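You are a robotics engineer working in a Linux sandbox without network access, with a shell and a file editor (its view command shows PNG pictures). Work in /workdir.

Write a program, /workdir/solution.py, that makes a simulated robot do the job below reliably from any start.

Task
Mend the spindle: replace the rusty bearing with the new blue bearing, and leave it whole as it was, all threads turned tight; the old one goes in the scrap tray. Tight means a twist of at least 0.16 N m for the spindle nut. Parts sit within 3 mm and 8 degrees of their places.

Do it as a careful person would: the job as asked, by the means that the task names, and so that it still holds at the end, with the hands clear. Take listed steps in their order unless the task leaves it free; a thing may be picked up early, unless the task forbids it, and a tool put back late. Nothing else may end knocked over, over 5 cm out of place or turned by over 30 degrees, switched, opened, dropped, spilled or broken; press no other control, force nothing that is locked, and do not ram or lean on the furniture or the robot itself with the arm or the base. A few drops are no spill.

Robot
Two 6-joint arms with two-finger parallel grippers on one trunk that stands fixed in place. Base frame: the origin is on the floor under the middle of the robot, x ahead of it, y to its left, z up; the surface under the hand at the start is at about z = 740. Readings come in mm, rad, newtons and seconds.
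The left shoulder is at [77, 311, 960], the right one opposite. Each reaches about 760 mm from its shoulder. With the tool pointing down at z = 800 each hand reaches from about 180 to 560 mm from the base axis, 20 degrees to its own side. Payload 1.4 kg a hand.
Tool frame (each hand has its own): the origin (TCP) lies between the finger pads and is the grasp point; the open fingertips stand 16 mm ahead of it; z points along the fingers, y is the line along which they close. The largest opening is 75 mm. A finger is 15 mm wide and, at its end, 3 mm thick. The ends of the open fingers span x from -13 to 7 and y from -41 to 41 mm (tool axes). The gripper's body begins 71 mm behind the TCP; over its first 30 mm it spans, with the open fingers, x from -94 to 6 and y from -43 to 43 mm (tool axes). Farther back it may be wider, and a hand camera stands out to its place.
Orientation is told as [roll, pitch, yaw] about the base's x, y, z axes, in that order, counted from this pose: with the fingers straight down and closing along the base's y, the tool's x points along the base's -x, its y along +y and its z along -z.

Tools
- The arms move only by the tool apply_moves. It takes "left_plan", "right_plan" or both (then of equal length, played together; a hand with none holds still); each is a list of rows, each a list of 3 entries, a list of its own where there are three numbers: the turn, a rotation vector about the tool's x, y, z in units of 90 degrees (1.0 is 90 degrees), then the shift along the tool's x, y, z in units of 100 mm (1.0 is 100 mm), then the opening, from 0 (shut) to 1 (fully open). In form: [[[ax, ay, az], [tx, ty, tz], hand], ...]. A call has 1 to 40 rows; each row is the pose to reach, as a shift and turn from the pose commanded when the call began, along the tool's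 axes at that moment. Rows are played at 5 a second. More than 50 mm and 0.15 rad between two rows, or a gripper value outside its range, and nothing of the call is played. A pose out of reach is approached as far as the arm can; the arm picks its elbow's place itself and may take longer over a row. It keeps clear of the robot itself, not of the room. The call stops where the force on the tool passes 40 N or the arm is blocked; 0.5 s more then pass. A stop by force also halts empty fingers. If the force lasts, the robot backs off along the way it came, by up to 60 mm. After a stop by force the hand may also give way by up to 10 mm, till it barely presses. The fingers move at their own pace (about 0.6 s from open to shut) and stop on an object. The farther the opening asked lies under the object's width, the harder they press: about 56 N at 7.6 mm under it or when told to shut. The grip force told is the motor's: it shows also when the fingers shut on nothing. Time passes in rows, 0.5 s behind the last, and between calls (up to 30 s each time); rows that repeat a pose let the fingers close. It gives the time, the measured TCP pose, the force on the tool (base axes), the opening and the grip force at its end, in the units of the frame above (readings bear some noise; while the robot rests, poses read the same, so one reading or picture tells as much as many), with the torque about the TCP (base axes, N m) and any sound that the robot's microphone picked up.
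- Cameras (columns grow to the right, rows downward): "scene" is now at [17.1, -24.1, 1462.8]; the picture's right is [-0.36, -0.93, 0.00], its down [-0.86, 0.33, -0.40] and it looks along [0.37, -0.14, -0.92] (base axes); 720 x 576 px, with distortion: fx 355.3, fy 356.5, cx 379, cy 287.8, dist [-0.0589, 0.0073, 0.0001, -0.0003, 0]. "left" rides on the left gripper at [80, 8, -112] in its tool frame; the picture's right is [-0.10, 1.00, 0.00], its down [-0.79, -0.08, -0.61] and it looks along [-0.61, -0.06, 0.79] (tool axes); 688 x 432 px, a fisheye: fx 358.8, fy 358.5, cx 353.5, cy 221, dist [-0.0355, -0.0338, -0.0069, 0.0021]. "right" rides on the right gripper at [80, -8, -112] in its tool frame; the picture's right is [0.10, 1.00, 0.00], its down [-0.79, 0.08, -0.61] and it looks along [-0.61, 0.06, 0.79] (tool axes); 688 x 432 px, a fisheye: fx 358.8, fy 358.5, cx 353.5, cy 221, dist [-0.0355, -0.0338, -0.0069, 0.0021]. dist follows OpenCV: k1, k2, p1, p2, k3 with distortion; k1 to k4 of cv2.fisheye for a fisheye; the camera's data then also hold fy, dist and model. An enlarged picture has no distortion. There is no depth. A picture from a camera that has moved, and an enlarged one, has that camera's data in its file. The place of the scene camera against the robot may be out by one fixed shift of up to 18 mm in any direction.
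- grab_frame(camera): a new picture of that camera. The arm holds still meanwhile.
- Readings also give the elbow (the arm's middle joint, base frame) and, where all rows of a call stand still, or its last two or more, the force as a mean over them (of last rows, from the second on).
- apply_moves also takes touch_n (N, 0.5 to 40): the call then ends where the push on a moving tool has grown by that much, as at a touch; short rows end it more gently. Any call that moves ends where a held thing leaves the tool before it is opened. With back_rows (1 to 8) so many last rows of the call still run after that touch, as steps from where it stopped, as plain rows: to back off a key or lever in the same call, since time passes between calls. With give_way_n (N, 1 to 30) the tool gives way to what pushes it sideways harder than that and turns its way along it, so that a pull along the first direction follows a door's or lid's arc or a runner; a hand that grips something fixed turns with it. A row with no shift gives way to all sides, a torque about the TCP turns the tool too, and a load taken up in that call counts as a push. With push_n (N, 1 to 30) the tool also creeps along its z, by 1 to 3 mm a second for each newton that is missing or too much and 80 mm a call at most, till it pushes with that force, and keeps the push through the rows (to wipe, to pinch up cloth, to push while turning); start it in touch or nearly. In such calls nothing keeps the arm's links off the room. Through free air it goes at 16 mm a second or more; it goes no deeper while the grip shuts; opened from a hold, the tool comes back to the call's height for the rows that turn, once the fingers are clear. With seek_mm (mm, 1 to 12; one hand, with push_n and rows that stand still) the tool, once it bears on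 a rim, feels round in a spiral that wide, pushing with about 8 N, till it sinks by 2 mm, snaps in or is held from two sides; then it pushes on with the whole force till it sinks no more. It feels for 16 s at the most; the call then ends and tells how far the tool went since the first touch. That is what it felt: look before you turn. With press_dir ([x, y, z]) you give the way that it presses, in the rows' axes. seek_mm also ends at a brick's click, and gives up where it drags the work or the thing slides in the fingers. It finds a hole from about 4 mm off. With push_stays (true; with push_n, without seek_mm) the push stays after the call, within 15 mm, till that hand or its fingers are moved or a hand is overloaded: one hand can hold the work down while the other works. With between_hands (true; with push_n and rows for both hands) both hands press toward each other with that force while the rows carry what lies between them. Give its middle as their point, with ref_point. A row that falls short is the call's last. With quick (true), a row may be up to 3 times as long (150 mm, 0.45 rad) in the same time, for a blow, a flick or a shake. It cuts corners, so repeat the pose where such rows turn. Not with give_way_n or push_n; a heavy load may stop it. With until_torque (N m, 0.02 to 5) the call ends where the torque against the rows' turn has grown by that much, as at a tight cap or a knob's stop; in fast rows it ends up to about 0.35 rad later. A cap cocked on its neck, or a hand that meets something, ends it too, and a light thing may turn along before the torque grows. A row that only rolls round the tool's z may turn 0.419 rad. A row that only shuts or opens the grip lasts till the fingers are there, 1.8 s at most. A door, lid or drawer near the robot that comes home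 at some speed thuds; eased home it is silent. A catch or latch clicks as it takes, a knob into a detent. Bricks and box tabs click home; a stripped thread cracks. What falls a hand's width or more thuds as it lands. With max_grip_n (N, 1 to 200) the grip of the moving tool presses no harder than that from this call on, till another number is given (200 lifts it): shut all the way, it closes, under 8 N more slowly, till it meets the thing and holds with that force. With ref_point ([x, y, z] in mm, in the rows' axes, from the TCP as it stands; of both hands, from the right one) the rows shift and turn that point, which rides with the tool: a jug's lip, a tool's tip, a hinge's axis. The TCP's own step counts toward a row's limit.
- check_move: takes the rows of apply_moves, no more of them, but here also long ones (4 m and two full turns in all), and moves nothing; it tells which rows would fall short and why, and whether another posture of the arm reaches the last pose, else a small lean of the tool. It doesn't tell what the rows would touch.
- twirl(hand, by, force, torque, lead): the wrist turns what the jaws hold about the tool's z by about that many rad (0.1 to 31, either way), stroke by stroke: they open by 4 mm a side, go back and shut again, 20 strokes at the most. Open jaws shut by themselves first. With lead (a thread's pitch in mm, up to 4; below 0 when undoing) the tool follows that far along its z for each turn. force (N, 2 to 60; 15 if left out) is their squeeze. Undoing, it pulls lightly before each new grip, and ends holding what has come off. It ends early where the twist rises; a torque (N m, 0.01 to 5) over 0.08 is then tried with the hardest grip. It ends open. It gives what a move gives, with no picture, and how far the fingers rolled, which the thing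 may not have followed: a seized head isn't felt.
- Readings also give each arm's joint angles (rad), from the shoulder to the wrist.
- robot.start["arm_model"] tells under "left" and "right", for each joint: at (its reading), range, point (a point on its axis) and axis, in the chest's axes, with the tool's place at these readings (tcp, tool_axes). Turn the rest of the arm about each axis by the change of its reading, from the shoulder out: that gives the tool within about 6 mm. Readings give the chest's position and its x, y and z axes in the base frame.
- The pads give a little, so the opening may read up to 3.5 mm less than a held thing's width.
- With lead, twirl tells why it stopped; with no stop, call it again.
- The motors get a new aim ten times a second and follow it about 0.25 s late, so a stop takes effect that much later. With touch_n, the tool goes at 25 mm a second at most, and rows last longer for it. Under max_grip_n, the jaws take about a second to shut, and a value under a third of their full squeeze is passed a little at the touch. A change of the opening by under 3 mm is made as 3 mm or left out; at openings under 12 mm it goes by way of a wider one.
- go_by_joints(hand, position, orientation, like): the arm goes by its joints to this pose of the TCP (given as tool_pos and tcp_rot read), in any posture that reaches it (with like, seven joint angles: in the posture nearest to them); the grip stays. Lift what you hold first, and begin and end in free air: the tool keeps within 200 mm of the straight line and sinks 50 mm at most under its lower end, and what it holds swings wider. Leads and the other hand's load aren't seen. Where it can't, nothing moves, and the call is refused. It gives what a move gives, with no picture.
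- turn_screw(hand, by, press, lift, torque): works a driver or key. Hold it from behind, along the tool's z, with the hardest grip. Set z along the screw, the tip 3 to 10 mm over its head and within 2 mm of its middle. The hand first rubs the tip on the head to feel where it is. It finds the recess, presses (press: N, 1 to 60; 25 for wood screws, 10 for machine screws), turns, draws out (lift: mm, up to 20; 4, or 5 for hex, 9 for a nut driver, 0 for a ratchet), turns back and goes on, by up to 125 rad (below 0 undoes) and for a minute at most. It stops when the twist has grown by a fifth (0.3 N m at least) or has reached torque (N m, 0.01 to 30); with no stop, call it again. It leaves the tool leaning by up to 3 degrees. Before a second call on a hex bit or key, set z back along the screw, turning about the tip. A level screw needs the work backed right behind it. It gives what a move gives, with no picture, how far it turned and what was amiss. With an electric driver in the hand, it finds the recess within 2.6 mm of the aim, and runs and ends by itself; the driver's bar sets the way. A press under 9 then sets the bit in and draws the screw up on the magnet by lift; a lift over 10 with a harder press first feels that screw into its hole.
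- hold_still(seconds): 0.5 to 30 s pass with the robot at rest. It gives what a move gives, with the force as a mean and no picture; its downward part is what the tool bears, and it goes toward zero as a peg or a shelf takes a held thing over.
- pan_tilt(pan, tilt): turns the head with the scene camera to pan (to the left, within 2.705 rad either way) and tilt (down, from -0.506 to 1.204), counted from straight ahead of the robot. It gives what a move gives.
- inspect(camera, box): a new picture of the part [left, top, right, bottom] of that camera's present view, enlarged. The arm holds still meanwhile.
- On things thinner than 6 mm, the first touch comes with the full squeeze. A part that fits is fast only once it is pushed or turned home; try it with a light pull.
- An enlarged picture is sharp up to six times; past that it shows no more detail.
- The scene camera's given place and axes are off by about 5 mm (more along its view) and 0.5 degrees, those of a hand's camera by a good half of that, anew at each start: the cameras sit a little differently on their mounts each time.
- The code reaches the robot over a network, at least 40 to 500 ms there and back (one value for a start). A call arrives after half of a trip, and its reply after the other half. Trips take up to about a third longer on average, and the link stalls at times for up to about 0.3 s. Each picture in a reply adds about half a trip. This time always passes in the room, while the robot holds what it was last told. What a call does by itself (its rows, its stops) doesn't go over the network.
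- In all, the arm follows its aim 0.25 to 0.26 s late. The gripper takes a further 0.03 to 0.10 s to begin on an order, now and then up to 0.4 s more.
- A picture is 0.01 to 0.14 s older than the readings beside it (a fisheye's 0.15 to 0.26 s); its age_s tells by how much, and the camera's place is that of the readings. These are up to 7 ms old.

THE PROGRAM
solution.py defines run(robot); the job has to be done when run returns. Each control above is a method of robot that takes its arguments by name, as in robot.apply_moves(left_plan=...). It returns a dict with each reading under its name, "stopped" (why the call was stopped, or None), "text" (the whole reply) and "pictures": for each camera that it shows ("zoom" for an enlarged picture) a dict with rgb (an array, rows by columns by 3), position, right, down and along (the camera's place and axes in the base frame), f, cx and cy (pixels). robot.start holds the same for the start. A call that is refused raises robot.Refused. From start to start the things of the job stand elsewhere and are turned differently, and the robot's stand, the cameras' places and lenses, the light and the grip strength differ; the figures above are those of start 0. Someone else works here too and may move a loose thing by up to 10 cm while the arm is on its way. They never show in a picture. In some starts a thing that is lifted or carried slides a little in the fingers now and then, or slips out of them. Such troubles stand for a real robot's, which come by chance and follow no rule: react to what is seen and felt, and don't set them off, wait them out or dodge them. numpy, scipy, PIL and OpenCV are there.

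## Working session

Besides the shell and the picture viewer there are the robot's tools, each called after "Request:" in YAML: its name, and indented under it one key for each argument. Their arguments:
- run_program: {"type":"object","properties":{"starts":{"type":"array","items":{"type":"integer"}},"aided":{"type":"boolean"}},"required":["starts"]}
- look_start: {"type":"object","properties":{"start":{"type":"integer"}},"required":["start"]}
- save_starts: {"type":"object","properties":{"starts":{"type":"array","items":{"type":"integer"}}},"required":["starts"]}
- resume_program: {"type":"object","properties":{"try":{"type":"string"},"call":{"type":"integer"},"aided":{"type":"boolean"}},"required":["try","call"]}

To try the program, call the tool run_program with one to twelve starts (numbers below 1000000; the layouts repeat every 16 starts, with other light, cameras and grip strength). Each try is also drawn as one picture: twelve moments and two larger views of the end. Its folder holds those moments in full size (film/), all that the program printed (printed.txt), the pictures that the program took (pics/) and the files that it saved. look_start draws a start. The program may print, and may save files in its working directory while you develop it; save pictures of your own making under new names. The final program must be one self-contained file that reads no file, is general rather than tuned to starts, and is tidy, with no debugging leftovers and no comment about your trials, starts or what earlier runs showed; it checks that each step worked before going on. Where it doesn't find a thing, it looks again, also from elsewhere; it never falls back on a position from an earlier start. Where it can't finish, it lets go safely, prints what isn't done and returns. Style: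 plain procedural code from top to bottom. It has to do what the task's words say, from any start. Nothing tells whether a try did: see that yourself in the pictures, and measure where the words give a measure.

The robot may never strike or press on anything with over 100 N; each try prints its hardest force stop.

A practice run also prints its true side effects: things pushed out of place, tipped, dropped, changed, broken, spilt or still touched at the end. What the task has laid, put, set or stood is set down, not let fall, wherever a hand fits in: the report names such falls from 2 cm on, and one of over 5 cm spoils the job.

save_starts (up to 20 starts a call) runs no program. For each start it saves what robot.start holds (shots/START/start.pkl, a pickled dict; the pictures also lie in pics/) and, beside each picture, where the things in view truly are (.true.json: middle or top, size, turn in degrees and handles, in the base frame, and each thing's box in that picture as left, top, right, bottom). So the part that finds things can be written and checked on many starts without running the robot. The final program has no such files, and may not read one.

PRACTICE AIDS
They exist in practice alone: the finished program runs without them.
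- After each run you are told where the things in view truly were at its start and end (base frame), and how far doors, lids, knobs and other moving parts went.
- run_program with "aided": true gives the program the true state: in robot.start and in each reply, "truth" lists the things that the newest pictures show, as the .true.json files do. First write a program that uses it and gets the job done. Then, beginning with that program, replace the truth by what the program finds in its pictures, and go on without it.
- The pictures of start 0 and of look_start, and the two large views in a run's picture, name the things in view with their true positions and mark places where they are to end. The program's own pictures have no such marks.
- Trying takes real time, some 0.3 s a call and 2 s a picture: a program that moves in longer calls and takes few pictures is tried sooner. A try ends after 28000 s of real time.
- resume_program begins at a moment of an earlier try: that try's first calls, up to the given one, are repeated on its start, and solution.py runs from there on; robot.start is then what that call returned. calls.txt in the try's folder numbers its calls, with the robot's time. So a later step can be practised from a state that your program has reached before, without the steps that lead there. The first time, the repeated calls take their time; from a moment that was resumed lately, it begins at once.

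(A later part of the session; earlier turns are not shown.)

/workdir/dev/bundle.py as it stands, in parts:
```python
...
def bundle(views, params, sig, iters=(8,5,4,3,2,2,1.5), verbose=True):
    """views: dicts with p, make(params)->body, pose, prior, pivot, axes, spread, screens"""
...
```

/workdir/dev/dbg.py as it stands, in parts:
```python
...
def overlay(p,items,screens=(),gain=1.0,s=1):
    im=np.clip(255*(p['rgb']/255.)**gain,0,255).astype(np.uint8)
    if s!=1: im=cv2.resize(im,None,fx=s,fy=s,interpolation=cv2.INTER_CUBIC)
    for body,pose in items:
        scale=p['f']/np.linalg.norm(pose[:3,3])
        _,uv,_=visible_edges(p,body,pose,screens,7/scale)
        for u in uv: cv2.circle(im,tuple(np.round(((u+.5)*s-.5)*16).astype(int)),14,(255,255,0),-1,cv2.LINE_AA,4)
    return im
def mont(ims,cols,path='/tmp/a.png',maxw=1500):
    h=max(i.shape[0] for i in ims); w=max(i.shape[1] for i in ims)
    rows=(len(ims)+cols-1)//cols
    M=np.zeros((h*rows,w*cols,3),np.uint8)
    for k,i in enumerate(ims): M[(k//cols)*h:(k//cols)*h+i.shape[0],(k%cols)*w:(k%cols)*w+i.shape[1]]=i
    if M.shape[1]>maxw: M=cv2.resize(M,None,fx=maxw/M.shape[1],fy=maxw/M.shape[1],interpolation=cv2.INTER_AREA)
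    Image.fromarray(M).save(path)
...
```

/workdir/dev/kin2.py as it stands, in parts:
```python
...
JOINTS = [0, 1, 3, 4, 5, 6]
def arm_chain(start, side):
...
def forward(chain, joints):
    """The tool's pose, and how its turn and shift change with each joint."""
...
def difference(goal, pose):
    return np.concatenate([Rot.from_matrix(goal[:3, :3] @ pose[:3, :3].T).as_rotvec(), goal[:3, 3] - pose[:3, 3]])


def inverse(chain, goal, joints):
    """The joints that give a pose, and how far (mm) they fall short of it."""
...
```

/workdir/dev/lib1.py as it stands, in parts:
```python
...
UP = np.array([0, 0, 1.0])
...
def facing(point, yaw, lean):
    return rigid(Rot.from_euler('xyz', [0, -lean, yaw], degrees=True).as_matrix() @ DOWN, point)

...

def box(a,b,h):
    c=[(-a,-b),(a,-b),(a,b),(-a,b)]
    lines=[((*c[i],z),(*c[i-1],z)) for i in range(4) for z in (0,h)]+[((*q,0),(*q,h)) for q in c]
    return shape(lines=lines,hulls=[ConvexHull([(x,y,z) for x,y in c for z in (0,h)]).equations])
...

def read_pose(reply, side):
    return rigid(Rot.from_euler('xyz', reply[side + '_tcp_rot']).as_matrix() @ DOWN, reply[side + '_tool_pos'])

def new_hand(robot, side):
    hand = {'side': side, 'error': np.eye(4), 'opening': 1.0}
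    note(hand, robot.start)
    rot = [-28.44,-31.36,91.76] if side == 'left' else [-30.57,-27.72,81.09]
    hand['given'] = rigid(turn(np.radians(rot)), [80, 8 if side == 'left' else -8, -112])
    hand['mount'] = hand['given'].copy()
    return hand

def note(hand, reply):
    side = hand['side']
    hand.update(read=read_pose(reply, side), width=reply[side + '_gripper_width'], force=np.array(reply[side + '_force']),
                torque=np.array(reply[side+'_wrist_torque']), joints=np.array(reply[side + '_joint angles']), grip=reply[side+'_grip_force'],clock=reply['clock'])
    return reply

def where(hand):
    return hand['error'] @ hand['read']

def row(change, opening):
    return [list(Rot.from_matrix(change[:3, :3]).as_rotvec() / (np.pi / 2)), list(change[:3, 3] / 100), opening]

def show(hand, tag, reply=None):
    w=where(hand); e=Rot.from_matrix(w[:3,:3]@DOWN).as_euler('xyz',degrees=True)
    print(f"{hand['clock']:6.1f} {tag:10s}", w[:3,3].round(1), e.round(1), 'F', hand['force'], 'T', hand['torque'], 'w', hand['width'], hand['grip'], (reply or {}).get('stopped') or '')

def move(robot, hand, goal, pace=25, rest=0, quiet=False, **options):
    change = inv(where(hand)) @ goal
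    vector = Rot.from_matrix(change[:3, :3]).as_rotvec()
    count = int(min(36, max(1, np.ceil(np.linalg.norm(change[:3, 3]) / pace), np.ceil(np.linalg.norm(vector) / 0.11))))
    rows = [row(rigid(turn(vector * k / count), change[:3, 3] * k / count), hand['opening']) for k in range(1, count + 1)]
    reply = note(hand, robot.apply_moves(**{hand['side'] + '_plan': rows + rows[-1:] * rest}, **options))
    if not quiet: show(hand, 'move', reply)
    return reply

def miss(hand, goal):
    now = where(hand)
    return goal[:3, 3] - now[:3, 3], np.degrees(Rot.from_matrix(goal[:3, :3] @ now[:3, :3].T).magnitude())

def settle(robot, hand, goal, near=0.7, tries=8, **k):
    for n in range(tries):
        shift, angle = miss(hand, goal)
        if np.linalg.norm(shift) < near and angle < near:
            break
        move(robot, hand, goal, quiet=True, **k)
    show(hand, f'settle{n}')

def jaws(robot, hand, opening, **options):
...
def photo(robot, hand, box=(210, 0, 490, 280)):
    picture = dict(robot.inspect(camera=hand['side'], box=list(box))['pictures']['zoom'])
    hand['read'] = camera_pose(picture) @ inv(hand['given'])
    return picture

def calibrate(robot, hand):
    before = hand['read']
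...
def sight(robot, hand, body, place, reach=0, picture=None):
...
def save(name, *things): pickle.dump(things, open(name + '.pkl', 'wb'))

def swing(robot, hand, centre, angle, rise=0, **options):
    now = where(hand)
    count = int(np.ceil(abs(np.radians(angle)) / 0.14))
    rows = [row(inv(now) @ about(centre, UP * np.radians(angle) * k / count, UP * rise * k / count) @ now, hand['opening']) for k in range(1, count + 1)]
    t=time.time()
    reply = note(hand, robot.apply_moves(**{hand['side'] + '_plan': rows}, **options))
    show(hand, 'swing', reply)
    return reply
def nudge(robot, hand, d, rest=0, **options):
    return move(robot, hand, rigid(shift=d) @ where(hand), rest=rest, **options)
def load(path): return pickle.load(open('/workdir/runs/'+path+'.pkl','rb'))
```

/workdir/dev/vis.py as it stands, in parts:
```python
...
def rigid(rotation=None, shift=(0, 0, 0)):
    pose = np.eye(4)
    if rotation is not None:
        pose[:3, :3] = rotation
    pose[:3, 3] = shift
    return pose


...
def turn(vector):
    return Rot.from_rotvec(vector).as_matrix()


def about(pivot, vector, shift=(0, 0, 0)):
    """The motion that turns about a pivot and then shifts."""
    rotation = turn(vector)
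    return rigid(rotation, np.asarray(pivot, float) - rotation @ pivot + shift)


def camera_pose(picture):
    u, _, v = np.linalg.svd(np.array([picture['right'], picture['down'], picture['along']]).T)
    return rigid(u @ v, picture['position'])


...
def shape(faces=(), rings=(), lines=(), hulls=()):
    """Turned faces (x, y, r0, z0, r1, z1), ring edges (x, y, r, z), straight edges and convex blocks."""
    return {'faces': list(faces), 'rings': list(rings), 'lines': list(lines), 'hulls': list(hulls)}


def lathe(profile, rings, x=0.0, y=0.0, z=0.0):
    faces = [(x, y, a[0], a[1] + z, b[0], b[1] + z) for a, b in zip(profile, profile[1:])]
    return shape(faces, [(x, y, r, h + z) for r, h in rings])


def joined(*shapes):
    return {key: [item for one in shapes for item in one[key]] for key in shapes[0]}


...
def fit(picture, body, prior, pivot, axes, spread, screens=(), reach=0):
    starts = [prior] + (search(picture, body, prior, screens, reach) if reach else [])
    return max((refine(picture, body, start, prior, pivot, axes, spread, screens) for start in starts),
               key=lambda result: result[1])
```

Request:
run_program:
  starts: [8,4,14]
  aided: true

```text
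start 8: the program ran to its end; ended at 84 s after 71 calls; force stops 0; side effects: none; picture: runs/008_start8/film.png
truly, at the start (base frame, mm): blue bearing middle [319.0, 76.0, 746.0], turned 3.0 degrees; spindle housing middle [430.0, 150.0, 807.0], turned -90.0 degrees; belt pulley middle [430.0, 150.0, 841.0], turned -90.0 degrees; spindle nut middle [430.0, 150.0, 861.0], turned -90.0 degrees; scrap tray top [477.0, -2.0, 744.0], turned 113.0 degrees; scrap tray middle [477.0, -2.0, 753.0], turned 113.0 degrees
truly, at the end (base frame, mm): blue bearing middle [319.0, 76.0, 746.0], turned 3.0 degrees; spindle housing middle [430.0, 150.0, 807.0], turned -90.0 degrees; belt pulley middle [430.0, 150.0, 841.0], turned -90.0 degrees; spindle nut middle [430.0, 150.0, 861.0], turned -90.0 degrees; scrap tray top [477.0, -2.0, 744.0], turned 113.0 degrees; scrap tray middle [477.0, -2.0, 753.0], turned 113.0 degrees; spindle leaflet middle [721.0, 216.0, 873.0], turned -92.0 degrees

start 4: the program ran to its end; ended at 95 s after 71 calls; force stops 0; side effects: none; picture: runs/008_start4/film.png
truly, at the start (base frame, mm): blue bearing middle [556.0, -224.0, 746.0], turned 163.0 degrees; spindle housing middle [530.0, 100.0, 807.0], turned -90.0 degrees; belt pulley middle [530.0, 100.0, 841.0], turned -90.0 degrees; spindle nut middle [530.0, 100.0, 861.0], turned -90.0 degrees; scrap tray top [385.0, -54.0, 744.0], turned -86.0 degrees; scrap tray middle [385.0, -54.0, 753.0], turned -86.0 degrees
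truly, at the end (base frame, mm): blue bearing middle [556.0, -224.0, 746.0], turned 163.0 degrees; spindle housing middle [530.0, 100.0, 807.0], turned -90.0 degrees; belt pulley middle [530.0, 100.0, 841.0], turned -90.0 degrees; spindle nut middle [530.0, 100.0, 861.0], turned -90.0 degrees; scrap tray top [385.0, -54.0, 744.0], turned -86.0 degrees; scrap tray middle [385.0, -54.0, 753.0], turned -86.0 degrees

start 14: the program ran to its end; ended at 87 s after 71 calls; force stops 0; side effects: none; picture: runs/008_start14/film.png
truly, at the start (base frame, mm): blue bearing middle [417.0, 10.0, 746.0], turned 9.0 degrees; spindle housing middle [480.0, 200.0, 807.0], turned -90.0 degrees; belt pulley middle [480.0, 200.0, 841.0], turned -90.0 degrees; spindle nut middle [480.0, 200.0, 861.0], turned -90.0 degrees; scrap tray top [560.0, -100.0, 744.0], turned -90.0 degrees; scrap tray middle [560.0, -100.0, 753.0], turned -90.0 degrees
truly, at the end (base frame, mm): blue bearing middle [417.0, 10.0, 746.0], turned 9.0 degrees; spindle housing middle [480.0, 200.0, 807.0], turned -90.0 degrees; belt pulley middle [480.0, 200.0, 841.0], turned -90.0 degrees; spindle nut middle [480.0, 200.0, 861.0], turned -90.0 degrees; scrap tray top [560.0, -100.0, 744.0], turned -90.0 degrees; scrap tray middle [560.0, -100.0, 753.0], turned -90.0 degrees
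```

```bash
cd /workdir/dev; cat vis.py kin2.py > /tmp/vk.py; cat > /tmp/t.py <<'E'
import sys,pickle; sys.path.insert(0,'/tmp')
from vk import *
np.set_printoptions(precision=2, suppress=True, linewidth=170)
try:
    import matplotlib; matplotlib.use('Agg'); import matplotlib.pyplot as plt
except Exception as e: plt=None; print(e)
for s in (8,4,14):
    ch,log=pickle.load(open(f'../runs/008_start{s}/log.pkl','rb'))
    Qc=[];Qm=[];D=[]
    for aim,read,j,F,T,st in log:
        qc,_=inverse(ch,aim,j[JOINTS]); qm,_=inverse(ch,read,j[JOINTS]); Qc.append(qc);Qm.append(qm); D.append(difference(read,forward(ch,j[JOINTS])[0]))
    Qc=np.array(Qc);Qm=np.array(Qm);D=np.array(D)
    print(s,'fk diff',D.mean(0)*[1e3,1e3,1e3,1,1,1],D.std(0)*[1e3,1e3,1e3,1,1,1])
    lag=(Qc-Qm)[1:]*1e3; dq=np.diff(Qm,axis=0)*1e3
    for j in range(6):
        out=''
        for lo,hi in [(-999,-30),(-30,-6),(-6,-1.5),(-1.5,1.5),(1.5,6),(6,30),(30,999)]:
            m=(dq[:,j]>lo)&(dq[:,j]<=hi)
            out+=' %6.1f±%4.1f(%2d)'%(lag[m,j].mean(),lag[m,j].std(),m.sum()) if m.any() else ' '*16
        print(j,out)
E
python3 /tmp/t.py
```

```text
No module named 'matplotlib'
8 fk diff [ 0.01  0.07  0.05 -0.28  0.02 -0.  ] [0.8  1.33 1.06 0.23 0.28 0.25]
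0    -5.9± 3.2( 7)   -6.1± 1.9(13)   -6.4± 3.7( 6)   -0.3± 2.9( 7)   -0.6± 3.5( 8)    2.8± 3.3(23)    3.2± 2.5( 6)
1   -13.1± 5.1(10)  -15.1± 4.5( 5)   -1.0± 0.0( 1)   -2.7±10.7(25)    3.6± 8.2( 9)    8.9± 2.8(11)   10.0± 4.1( 9)
2    -9.2± 5.3(12)  -10.0± 1.0( 4)    3.2± 6.9( 7)   -4.4± 5.2(14)    7.1± 6.0(12)    6.7± 3.9(11)   11.0± 5.8(10)
3    -7.8± 5.4( 9)  -10.4± 3.8( 9)   -1.2± 6.8( 6)   -0.1± 5.6( 7)    1.0± 4.3( 8)    5.6± 5.4(20)    4.7± 4.4(11)
4    -9.2± 1.6(10)   -8.6± 2.1(11)   -3.7± 5.1( 7)    0.4± 5.5(13)    2.1± 3.3(13)    6.1± 2.9( 8)    9.1± 3.4( 8)
5    -9.4± 3.4(10)   -6.3± 3.1(16)   -0.7± 0.9( 2)   -1.0± 4.0(13)    4.9± 4.8( 9)    5.7± 3.0(13)    5.4± 2.3( 7)
4 fk diff [ 0.06  0.13 -0.14  0.08 -0.2  -0.13] [0.85 1.12 1.06 0.23 0.24 0.25]
0    -5.4± 1.5( 7)   -4.4± 2.6(12)   -3.7± 3.7( 9)   -0.8± 3.1( 5)    2.8± 3.0(13)    2.9± 2.7(17)    2.3± 2.4( 7)
1   -13.2± 3.1(11)  -12.2± 2.2( 4)  -10.1± 6.1( 5)   -0.9± 7.9(23)    6.3± 3.7( 7)   10.2± 3.6(10)   12.4± 3.6(10)
2   -12.5± 4.5(11)   -6.4± 9.9( 7)   -6.5± 3.0( 5)   -1.1± 7.5(15)    1.2± 5.7( 8)    2.9± 5.5(13)    7.2± 5.5(11)
3    -7.7± 7.5( 9)   -3.5± 5.5( 9)   -0.5± 3.2( 3)    0.3± 6.5(16)    6.4± 2.9( 9)    4.5± 3.2(11)    4.2± 4.0(13)
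4    -8.9± 2.3(10)   -7.7± 2.3(11)   -1.6± 7.3( 7)    1.0± 6.5(15)    0.8± 5.1(10)    5.7± 3.8( 9)    8.3± 2.0( 8)
5    -7.4± 3.0(11)   -5.5± 2.4(13)   -7.0± 4.7( 5)   -1.0± 3.9(10)    4.6± 4.4(13)    6.3± 3.2( 9)    5.9± 3.2( 9)
14 fk diff [ 0.04 -0.39 -0.03  0.25 -0.13  0.09] [0.84 1.12 1.15 0.25 0.23 0.26]
0    -2.4± 1.5( 7)   -3.8± 1.5( 9)   -0.6± 3.5(11)   -1.9± 2.3( 4)    2.1± 3.5( 9)    4.5± 1.6(24)    3.2± 1.7( 6)
1   -11.4± 1.9( 8)  -13.8± 2.1( 6)   -7.1± 7.6( 8)   -1.2± 7.0(19)    7.5± 2.6( 9)    9.4± 2.7(10)   11.2± 1.9(10)
2    -9.2± 3.5(11)   -9.1± 3.1( 5)   -4.9± 7.0( 8)    1.7± 7.1(15)    6.5± 6.9(11)    6.8± 3.5(12)    5.9± 3.1( 8)
3    -5.5± 2.5( 8)   -4.4± 3.6(10)   -4.7± 2.7( 5)    0.7± 4.6(10)    3.4± 3.8(10)    3.4± 4.0(15)    5.7± 3.2(12)
4    -6.5± 2.0( 9)   -5.2± 1.6(12)   -1.4± 5.8( 8)    3.3± 3.4(13)    4.6± 5.6(13)    9.1± 1.7( 7)    7.6± 1.4( 8)
5   -10.5± 2.4(10)   -7.6± 2.6(15)   -4.9± 2.2( 3)    0.2± 5.0(14)    3.0± 5.0( 9)    5.9± 2.9(10)    6.0± 1.3( 9)
```

```bash
cd /workdir/dev; cat > /tmp/t.py <<'E'
import sys,pickle; sys.path.insert(0,'/tmp')
from vk import *
np.set_printoptions(precision=0, suppress=True, linewidth=170)
inv=np.linalg.inv
for s in (8,4,14):
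  ch,log=pickle.load(open(f'../runs/008_start{s}/log.pkl','rb'))
  for hyp in (0,1,2,3):
    Qc=[];Qm=[]
    A=log[0][0].copy()
    for k,(aim,read,j,F,T,st) in enumerate(log):
        if k:
            chg=inv(log[k-1][0])@aim; Rm=log[k-1][1][:3,:3]
            Rs=Rm if hyp&1 else A[:3,:3]; Rr=Rm if hyp&2 else A[:3,:3]
            A=rigid(Rr@chg[:3,:3]@Rr.T@A[:3,:3],A[:3,3]+Rs@chg[:3,3])
        qc,_=inverse(ch,A,j[JOINTS]); qm,_=inverse(ch,read,j[JOINTS]); Qc.append(qc);Qm.append(qm)
    Qc=np.array(Qc);Qm=np.array(Qm)
    lag=(Qc-Qm)[1:]*1e3; dq=np.diff(Qm,axis=0)*1e3
    sd=[np.sqrt(np.mean([lag[dq[:,j]*sg>8,j].var() for sg in (1,-1)])) for j in range(6)]
    print(s,hyp,np.round(np.array(sd)*10))
    if hyp==0 and s==8:
        for k in range(20,50): print(k,np.diff(Qc,axis=0)[k]*1e3,dq[k],lag[k])
E
python3 /tmp/t.py
```

```text
Traceback (most recent call last):
  File "/tmp/t.py", line 15, in <module>
    qc,_=inverse(ch,A,j[JOINTS]); qm,_=inverse(ch,read,j[JOINTS]); Qc.append(qc);Qm.append(qm)
         ~~~~~~~^^^^^^^^^^^^^^^^
  File "/tmp/vk.py", line 253, in inverse
    gap, slope = difference(goal, pose) * weight, slope * weight[:, None]
                 ~~~~~~~~~~^^^^^^^^^^^^
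  File "/tmp/vk.py", line 245, in difference
    return np.concatenate([Rot.from_matrix(goal[:3, :3] @ pose[:3, :3].T).as_rotvec(), goal[:3, 3] - pose[:3, 3]])
                           ~~~~~~~~~~~~~~~^^^^^^^^^^^^^^^^^^^^^^^^^^^^^^^
  File "scipy/spatial/transform/_rotation.pyx", line 1143, in scipy.spatial.transform._rotation.Rotation.from_matrix
ValueError: Non-positive determinant (left-handed or null coordinate frame) in rotation matrix 0: [[ 0.  0. -0.]
 [ 0.  0. -0.]
 [-0. -0.  0.]].
```

```bash
cd /workdir/dev; sed -i 's|A=rigid(Rr@chg\[:3,:3\]@Rr.T@A\[:3,:3\],|A=rigid(Rot.from_matrix(Rr@chg[:3,:3]@Rr.T@A[:3,:3]).as_matrix(),|' /tmp/t.py; python3 /tmp/t.py
```

```text
8 0 [29. 45. 51. 50. 28. 32.]
20 [-4. -2. 11.  1. -6. -6.] [ -1.   1.   8.  -3.  -4. -10.] [  5. -17.  10.  -2.   2.  -6.]
21 [ 144. -142. -115.   22.  -50.   88.] [ 148. -144.  -87.    7.  -40.   75.] [  1. -15. -18.  13.  -8.   6.]
22 [ 19.   4. -13.  -5.  19.   8.] [ 23.   2. -19.   3.  10.  14.] [ -3. -13. -12.   5.   1.  -0.]
23 [11. -3.  1.  2.  8. -9.] [ 8. -1. -5.  2.  6. -1.] [ -1. -15.  -5.   5.   3.  -8.]
24 [-93. 121. -46. 137. -75.  93.] [-90.  96. -39. 133. -62.  77.] [ -4.  10. -12.   9.  -9.   8.]
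25 [-29.  -8. -25.   9. -14.  12.] [-30.   3. -31.  14. -13.   6.] [ -3.  -1.  -7.   4. -10.  14.]
26 [ 11.  -9.   9. -11.  -3.  -2.] [ 4.  1. -2.  1. -5.  5.] [  3. -11.   4.  -8.  -7.   7.]
27 [  5.  64. 174. -81. -46.  29.] [  3.  42. 172. -85. -45.  27.] [ 5. 11.  5. -4. -8.  9.]
28 [ 23.   1.  -9.  30. -11. -19.] [ 19.  -1.   1.  20. -12.  -9.] [ 9. 12. -5.  6. -7. -1.]
29 [ 9.  7.  4. 11. 10.  6.] [10. 10. -1. 13.  2.  0.] [ 8. 10. -0.  4.  1.  4.]
30 [  68. -161.  -96.   34.   94. -149.] [  70. -135.  -92.   36.   85. -138.] [  6. -16.  -5.   2.  10.  -7.]
31 [ -6.  25.   4.   5. -18.   2.] [-1. -0.  2.  6. -4. -1.] [ 1.  9. -3.  1. -5. -5.]
32 [  1. -10.  12.   2. -12.   7.] [  0.   2.  -2.   6. -10.   0.] [ 1. -3. 11. -3. -7.  2.]
33 [  53.   23.    3. -110.   39.  -44.] [  55.   11.    5. -101.   27.  -32.] [ -1.   9.   9. -13.   5. -11.]
34 [  5.   6.  28. -26.  -0.  15.] [  3.   2.  31. -31.   3.   3.] [ 1. 13.  6. -8.  2.  1.]
35 [ -8.  -3. -10.   5. -10.  -3.] [-2. -1.  0. -1. -3. -1.] [-5. 11. -5. -1. -5.  0.]
36 [ -7. -24. 131. 120.  77. -38.] [ -6.   0. 113. 120.  68. -27.] [ -7. -13.  13.  -1.   4. -10.]
37 [-26. -26.  22.   8.  -0. -20.] [-25. -30.  29.   2.  -2. -23.] [-7. -8.  6.  4.  5. -8.]
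38 [ 4. -4.  5. -1.  0.  7.] [ 1. -0.  0. -0. -0. -1.] [ -5. -12.  11.   3.   5.  -0.]
39 [-175.   40. -151.   41.  -79.  205.] [-170.   20. -130.   36.  -62.  202.] [ -9.   8. -11.   9. -12.   2.]
40 [-19.  28.  18.  -1.  19.   6.] [-23.  26.   4.  -2.   2.   4.] [-6. 10.  3.  9.  4.  4.]
41 [  4.  10. -10.   8.  -3.  -4.] [ 1.  8. -2.  8. -1. -1.] [-3. 12. -6. 10.  2.  1.]
42 [ 175.   34.   18.  -85.   58. -156.] [ 167.   38.    5.  -63.   50. -145.] [  4.   8.   8. -12.  11. -11.]
43 [ 13.  17.  18. -11.  18. -16.] [ 14.  14.  14. -12.  19. -23.] [  3.  11.  12. -11.  10.  -4.]
44 [ -3.  -2.   1.  -9.  -2. -12.] [ -1.   4.   2. -11.  -0. -11.] [ 1.  4. 11. -9.  8. -5.]
45 [-14.  16. -91.  56.  -7. 188.] [ -7.  16. -72.  37.  -0. 179.] [-7.  4. -8. 10.  1.  4.]
46 [21. -5. 29. 28.  0. 15.] [ 9. -0.  5. 35.  1. 13.] [ 5.  0. 16.  4.  0.  5.]
47 [10. -1.  9.  5. -5.  6.] [11. -1. 21.  1. -1.  8.] [ 4.  0.  4.  8. -4.  4.]
48 [ -67. -173.    7. -158.  -82.  -92.] [ -52. -149.   -3. -143.  -74.  -76.] [-11. -24.  14.  -7. -11. -12.]
49 [ -5.   5. -23.  26.  11.  19.] [-3.  0.  1.  9.  2.  6.] [-13. -19. -10.  10.  -2.   2.]
8 1 [ 41. 114. 110.  46.  31.  39.]
8 2 [ 59.  46.  53.  52. 121.  82.]
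8 3 [ 36. 110. 106.  58. 109.  56.]
4 0 [21. 33. 51. 54. 29. 30.]
4 1 [ 37. 104.  91.  55.  34.  43.]
4 2 [ 68.  40.  57.  63. 127.  74.]
4 3 [ 30.  93.  85.  76. 113.  45.]
14 0 [18. 22. 34. 34. 18. 27.]
14 1 [35. 90. 62. 61. 21. 43.]
14 2 [ 64.  29.  48.  44. 133.  61.]
14 3 [ 29.  85.  69.  75. 120.  37.]
```

```bash
cd /workdir/dev; python3 -c "
from dbg import *
a=load('../runs/004_start8/pics/035_zoom')['rgb'][130:680,230:560]
b=load('../runs/004_start8/pics/016_zoom')['rgb'][138:688,230:560]
g=lambda a:cv2.resize((255*(a/255.)**.55).astype(np.uint8),None,fx=2,fy=2,interpolation=cv2.INTER_CUBIC)[::-1,::-1]
mont([g(a),g(b)],2)
"
```

```text
(no output)
```

View /tmp/a.png

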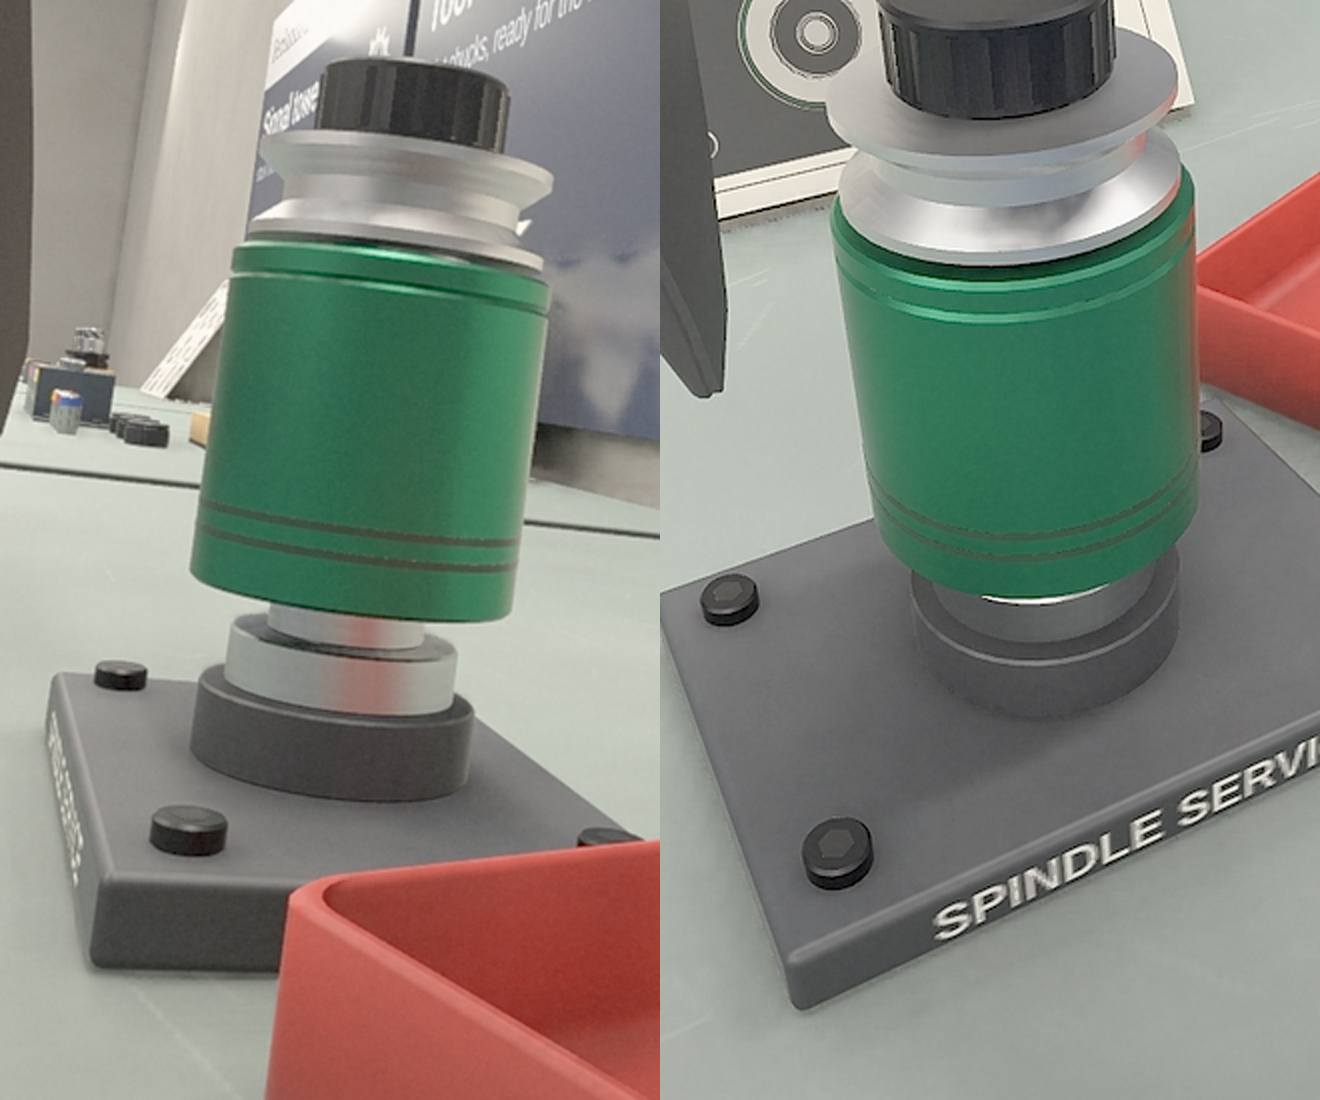

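```bash
cd /workdir/dev; cat > geo.py <<'E'
from vis import *
Q=dict(a=41.6,b=59.6,h=11.6,h0=.4,bx=30,by=48,br=5,bh=16,cr=22,ch=23.5,sr=18,sh=33.5,tr=12.5,
       hr=27,hz0=40.3,hz1=94,hr1=26,hz2=95,d1=47.5,d2=51.5,g1=90,
       pr=25,pz0=97,pz1=98.5,pz2=111.5,pz3=113,pg=19,nr=15.8,nz0=113.6,nz1=127,nr1=15,nz2=127.8,nh=6)
def plate(q):
    a,b,h,h0=q['a'],q['b'],q['h'],q['h0']
    c=[(-1,-1),(1,-1),(1,1),(-1,1)]
    L=[]
    for i in range(4):
        u=np.array(c[i])*(a,b); v=np.array(c[i-1])*(a,b); d=(v-u)/np.linalg.norm(v-u)*2.5
        L+=[((*(u+d),z),(*(v-d),z)) for z in (h0,h)]
        L+=[((*u,2),(*u,10))]
    return shape(lines=L,hulls=[ConvexHull([(x*(a-.05),y*(b-.05),z) for x,y in c for z in (h0+.05,h-.05)]).equations])
def base(q):
    bolts=[lathe([(q['br'],12),(q['br'],q['bh']),(0,q['bh'])],[(q['br'],12),(q['br']-.2,q['bh'])],x*q['bx'],y*q['by']) for x in(-1,1) for y in(-1,1)]
    col=lathe([(q['cr'],12),(q['cr'],q['ch']),(q['sr'],q['ch']),(q['sr'],q['sh']),(q['tr'],q['sh']),(q['tr'],42)],[(q['cr'],12),(q['cr'],q['ch']),(q['sr'],q['ch']),(q['sr'],q['sh'])])
    return joined(plate(q),*bolts,col)
def housing(q):
    return lathe([(21,q['hz0']),(q['hr'],q['hz0']),(q['hr'],q['hz1']),(q['hr1'],q['hz2']),(17,q['hz2'])],[(q['hr']-.1,q['hz0']),(q['hr'],q['hz1']),(q['hr1'],q['hz2'])])
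def pulley(q):
    r=q['pr']
    return lathe([(8,q['pz0']),(r,q['pz0']),(r,q['pz1']),(q['pg'],102),(q['pg'],108),(r,q['pz2']),(r,q['pz3']),(8,q['pz3'])],[(r,q['pz0']),(r,q['pz1']),(r,q['pz2']),(r,q['pz3'])])
def nut(q):
    return lathe([(5,q['nz0']),(q['nr'],q['nz0']),(q['nr'],q['nz1']),(q['nr1'],q['nz2']),(q['nh'],q['nz2'])],[(q['nr'],q['nz0']),(q['nr'],q['nz1']),(q['nh'],q['nz2'])])
def whole(q): return joined(base(q),housing(q),pulley(q),nut(q))
E
cat > /tmp/t.py <<'E'
import sys,glob,time; sys.path.insert(0,'/workdir/dev')
from bundle import *
from geo import *
src=[(f,(430,150)) for f in sorted(glob.glob('../runs/004_start8/pics/*zoom.png'))+sorted(glob.glob('../runs/006_start8/pics/*zoom.png'))[1:4]]+[('../runs/003_start2/pics/008_zoom',(530,200)),('../runs/003_start2/pics/011_zoom',(530,200)),('../runs/002_start4/pics/006_zoom',(530,100))]
views=[]
for f,xy in src:
    p=load(f); Ci=np.linalg.inv(camera_pose(p)); prior=Ci@rigid(shift=[*xy,740]); pivot=np.array([-16.,-5,138]); sp=np.array([.07]*3+[15]*3)
    pose,sh=fit(p,whole(Q),prior,pivot,Ci[:3,:3],sp,reach=100)
    views.append(dict(p=p,make=whole,pose=pose,prior=prior,pivot=pivot,axes=Ci[:3,:3],spread=sp))
sig={k:1 for k in Q if k not in('d1','d2','g1','nr1')}; sig['bx']=.01; sig['by']=.01; sig['h0']=.01
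q=bundle(views,Q,sig,iters=(4,3,3,2,2,1.5,1.5,1.2))
mont([overlay(views[i]['p'],[(whole(q),views[i]['pose'])],gain=.6,s=2)[200:1300,300:1050] for i in (2,8)],2)
E
python3 /tmp/t.py
```

```text
shares [0.78 0.79 0.73 0.76 0.73 0.69 0.77 0.79 0.8  0.74 0.76 0.74]
a=41.44(0.04), b=59.81(0.06), h=11.33(0.09), h0=0.40(0.01), bx=30.00(0.01), by=48.00(0.01), br=5.07(0.03), bh=15.61(0.12), cr=22.71(0.07), ch=24.38(0.10), sr=18.84(0.11), sh=33.13(0.17), tr=12.78(0.53), hr=26.92(0.03), hz0=40.41(0.12), hz1=94.19(0.15), hr1=26.19(0.05), hz2=95.24(0.15), pr=24.97(0.03), pz0=96.99(0.14), pz1=99.01(0.15), pz2=111.09(0.16), pz3=113.17(0.15), pg=19.02(0.82), nr=15.91(0.03), nz0=114.31(0.17), nz1=126.88(0.16), nz2=127.08(0.17), nh=6.32(0.06)
```

View /tmp/a.png

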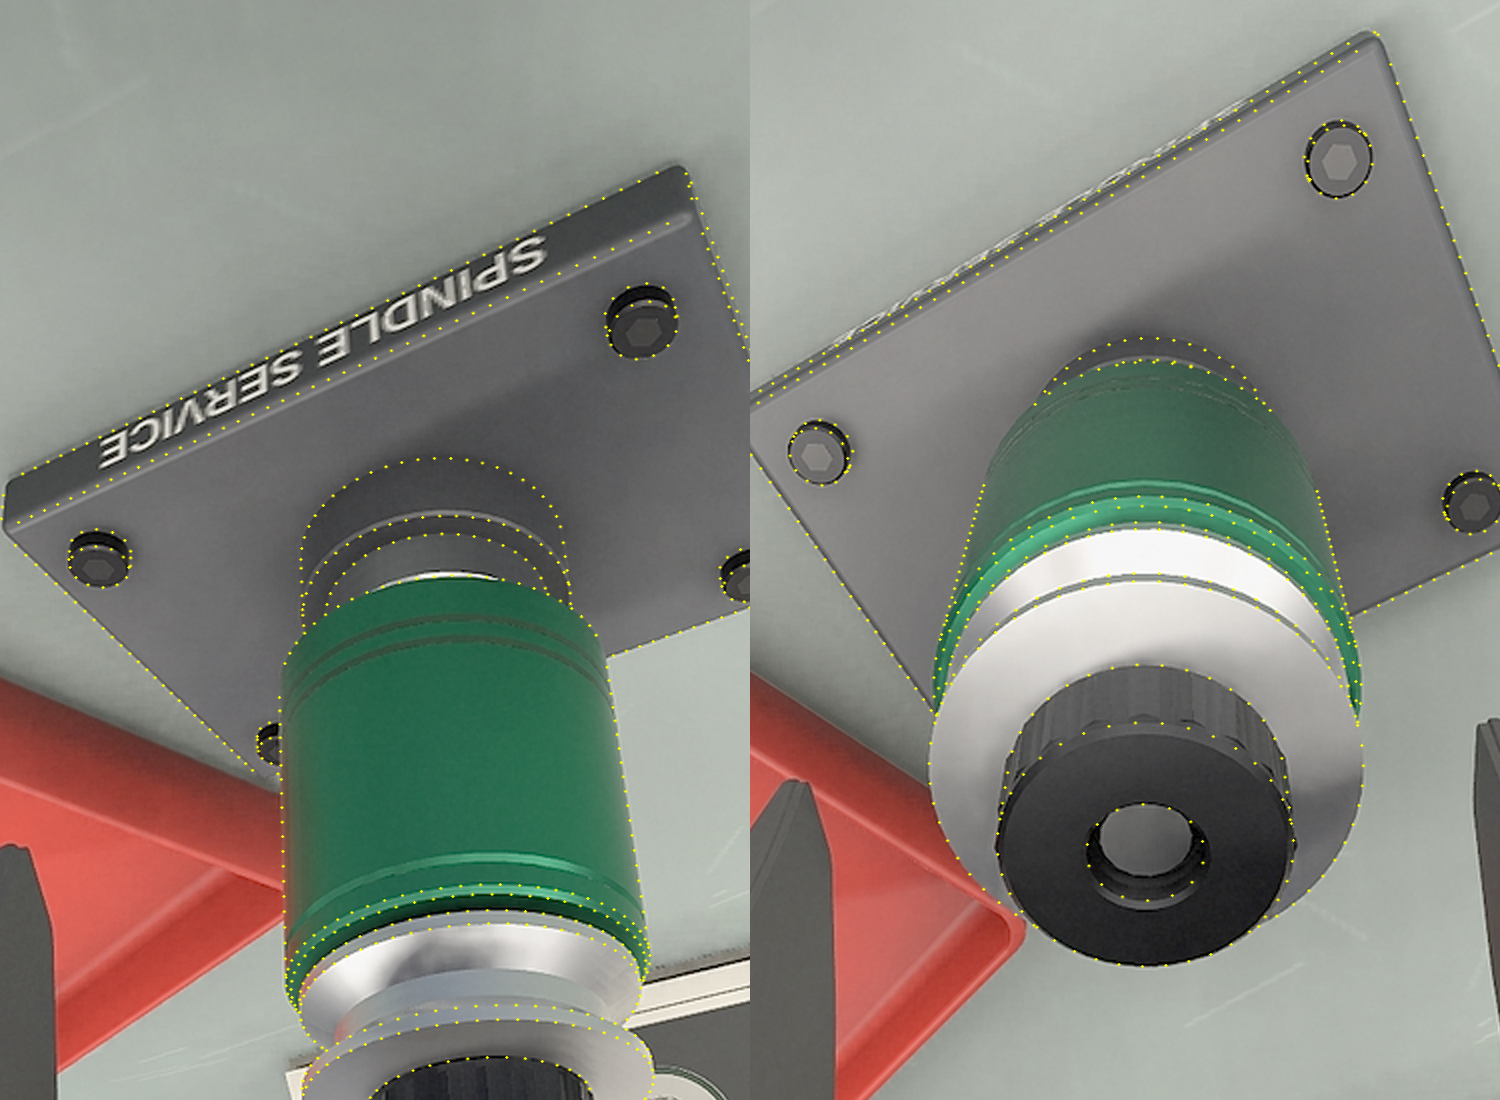

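```bash
cd /workdir/dev; python3 - <<'E'
s=open('geo.py').read()
s=s.replace("def plate(q):","Q.update(a=41.45,b=59.7,h=11.35,br=5.05,bh=15.6,cr=22.7,ch=24.4,sr=18.85,sh=33.1,tr=12.8,hr=26.95,hz0=40.35,hz1=94.1,hr1=26.2,hz2=95.1,pz0=96.9,pz1=98.9,pz2=111,pz3=113.05,nr=15.9,nz0=114.2,nz1=126.8,nz2=127.0,nh=6.3)\ndef plate(q):")
open('geo.py','w').write(s)
s=open('lib1.py').read()
a=s.index("def box(a,b,h)"); b=s.index("def read_pose")
s=s[:a]+s[b:]
a=s.index("def move(robot"); b=s.index("def miss(")
s=s[:a]+'''FRICTION = np.array([4, 11.5, 8.5, 5.5, 7.5, 6.5]) / 1000

def play(robot, hand, poses, free=True, quiet=False, rest=0, **options):
    chain, start = hand['chain'], hand['aim']
    joints = first = inverse(chain, hand['read'], hand['joints'][JOINTS])[0]
    lag = inverse(chain, start, joints)[0] - joints
    low, high = hand['sag'] - FRICTION, hand['sag'] + FRICTION
    if free and len(poses) == 1:
        low, high = np.minimum(low, lag), np.maximum(high, lag)
    rows = []
    for pose in poses:
        target = inverse(chain, inv(hand['error']) @ pose, joints)[0]
        lag = np.clip(lag + 8 * (target - joints), low, high)
        joints = target
        aim = forward(chain, joints + lag)[0]
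        rows.append(row(inv(start) @ aim, hand['opening']))
    reply = note(hand, robot.apply_moves(**{hand['side'] + '_plan': rows + rows[-1:] * rest}, **options))
    hand['aim'] = hand['read'].copy() if reply['stopped'] else aim
    if free and not reply['stopped']:
        now = inverse(chain, hand['read'], joints)[0]
        led = (np.abs(now - first) > 0.004) & ((lag >= high) | (lag <= low))
        side = np.where(lag >= high, 1, -1)
        hand['sag'] = hand['sag'] + 0.4 * led * np.clip(joints + lag - now - side * FRICTION - hand['sag'], -0.01, 0.01)
    if not quiet: show(hand, 'move', reply)
    return reply

def line(start, goal, pace=25):
    gap = difference(goal, start)
    count = int(max(1, np.ceil(np.linalg.norm(gap[3:]) / pace), np.ceil(np.linalg.norm(gap[:3]) / 0.1)))
    return [rigid(turn(gap[:3] * k / count) @ start[:3, :3], start[:3, 3] + gap[3:] * k / count) for k in range(1, count + 1)]

def move(robot, hand, goal, pace=25, **options):
    return play(robot, hand, line(where(hand), goal, pace), **options)

'''+s[b:]
s=s.replace("    rot = [-28.44","    hand.update(aim=hand['read'].copy(), chain=arm_chain(robot.start, side), sag=np.zeros(6))\n    rot = [-28.44")
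s=s.replace("        move(robot, hand, goal, quiet=True, **k)\n    show(hand, f'settle{n}')","        move(robot, hand, goal, quiet=True, **k)\n        L.append(round(float(np.linalg.norm(miss(hand,goal)[0])),1))\n    show(hand, f'settle', {'stopped':str(L)})").replace("    for n in range(tries):","    L=[]\n    for n in range(tries):")
a=s.index("def swing(robot"); b=s.index("def nudge(")
s=s[:a]+'''def swing(robot, hand, centre, angle, rise=0, start=None, **options):
    now = where(hand) if start is None else start
    count = int(np.ceil(abs(np.radians(angle)) / 0.115))
    return play(robot, hand, [about(centre, UP * np.radians(angle) * k / count, UP * rise * k / count) @ now for k in range(1, count + 1)], **options)
'''+s[b:]
s=s.replace("    return picture\n\ndef truth","    LOG.append(dict(read=hand['read'],true=new,share=share,joints=hand['joints'],aim=hand['aim'],cam=place@inv(pose)))\n    return picture\n\nLOG=[]\ndef truth")
open('lib1.py','w').write(s)
E
cat > mk.sh <<'E'
#!/bin/bash
cd /workdir/dev; (cat vis.py kin2.py; grep -v '^from vis' geo.py; cat lib1.py -) > ../solution.py
E
chmod +x mk.sh; ./mk.sh <<'E'
def run(robot):
    h=new_hand(robot,'left')
    c=[t for t in robot.start['truth'] if t['name']=='spindle housing'][0]['centre']
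    sp=np.array([c[0],c[1],740.]); place=rigid(shift=sp)
    b=np.degrees(np.arctan2(sp[1]-300,sp[0]-60))
    full=whole(Q)
    settle(robot,h,facing(sp+[-50,0,200],b,15),3)
    calibrate(robot,h)
    sight(robot,h,full,place,100)
    rng=np.random.default_rng(1)
    for k in range(14):
        settle(robot,h,facing(sp+[-10,0,165]+rng.uniform(-8,8,3),b+rng.uniform(-3,3),15+rng.uniform(-2,2)),.7,5)
        sight(robot,h,full,place)
    for yaw,lean in [(40,12),(85,12),(45,12),(0,12),(-45,12),(-85,12),(-40,12),(0,0),(0,30)]:
        settle(robot,h,facing(sp+[0,0,160],b+yaw,lean),.7,5)
        sight(robot,h,full,place,20)
    save('log',h,LOG)
E
```

```text
(no output)
```

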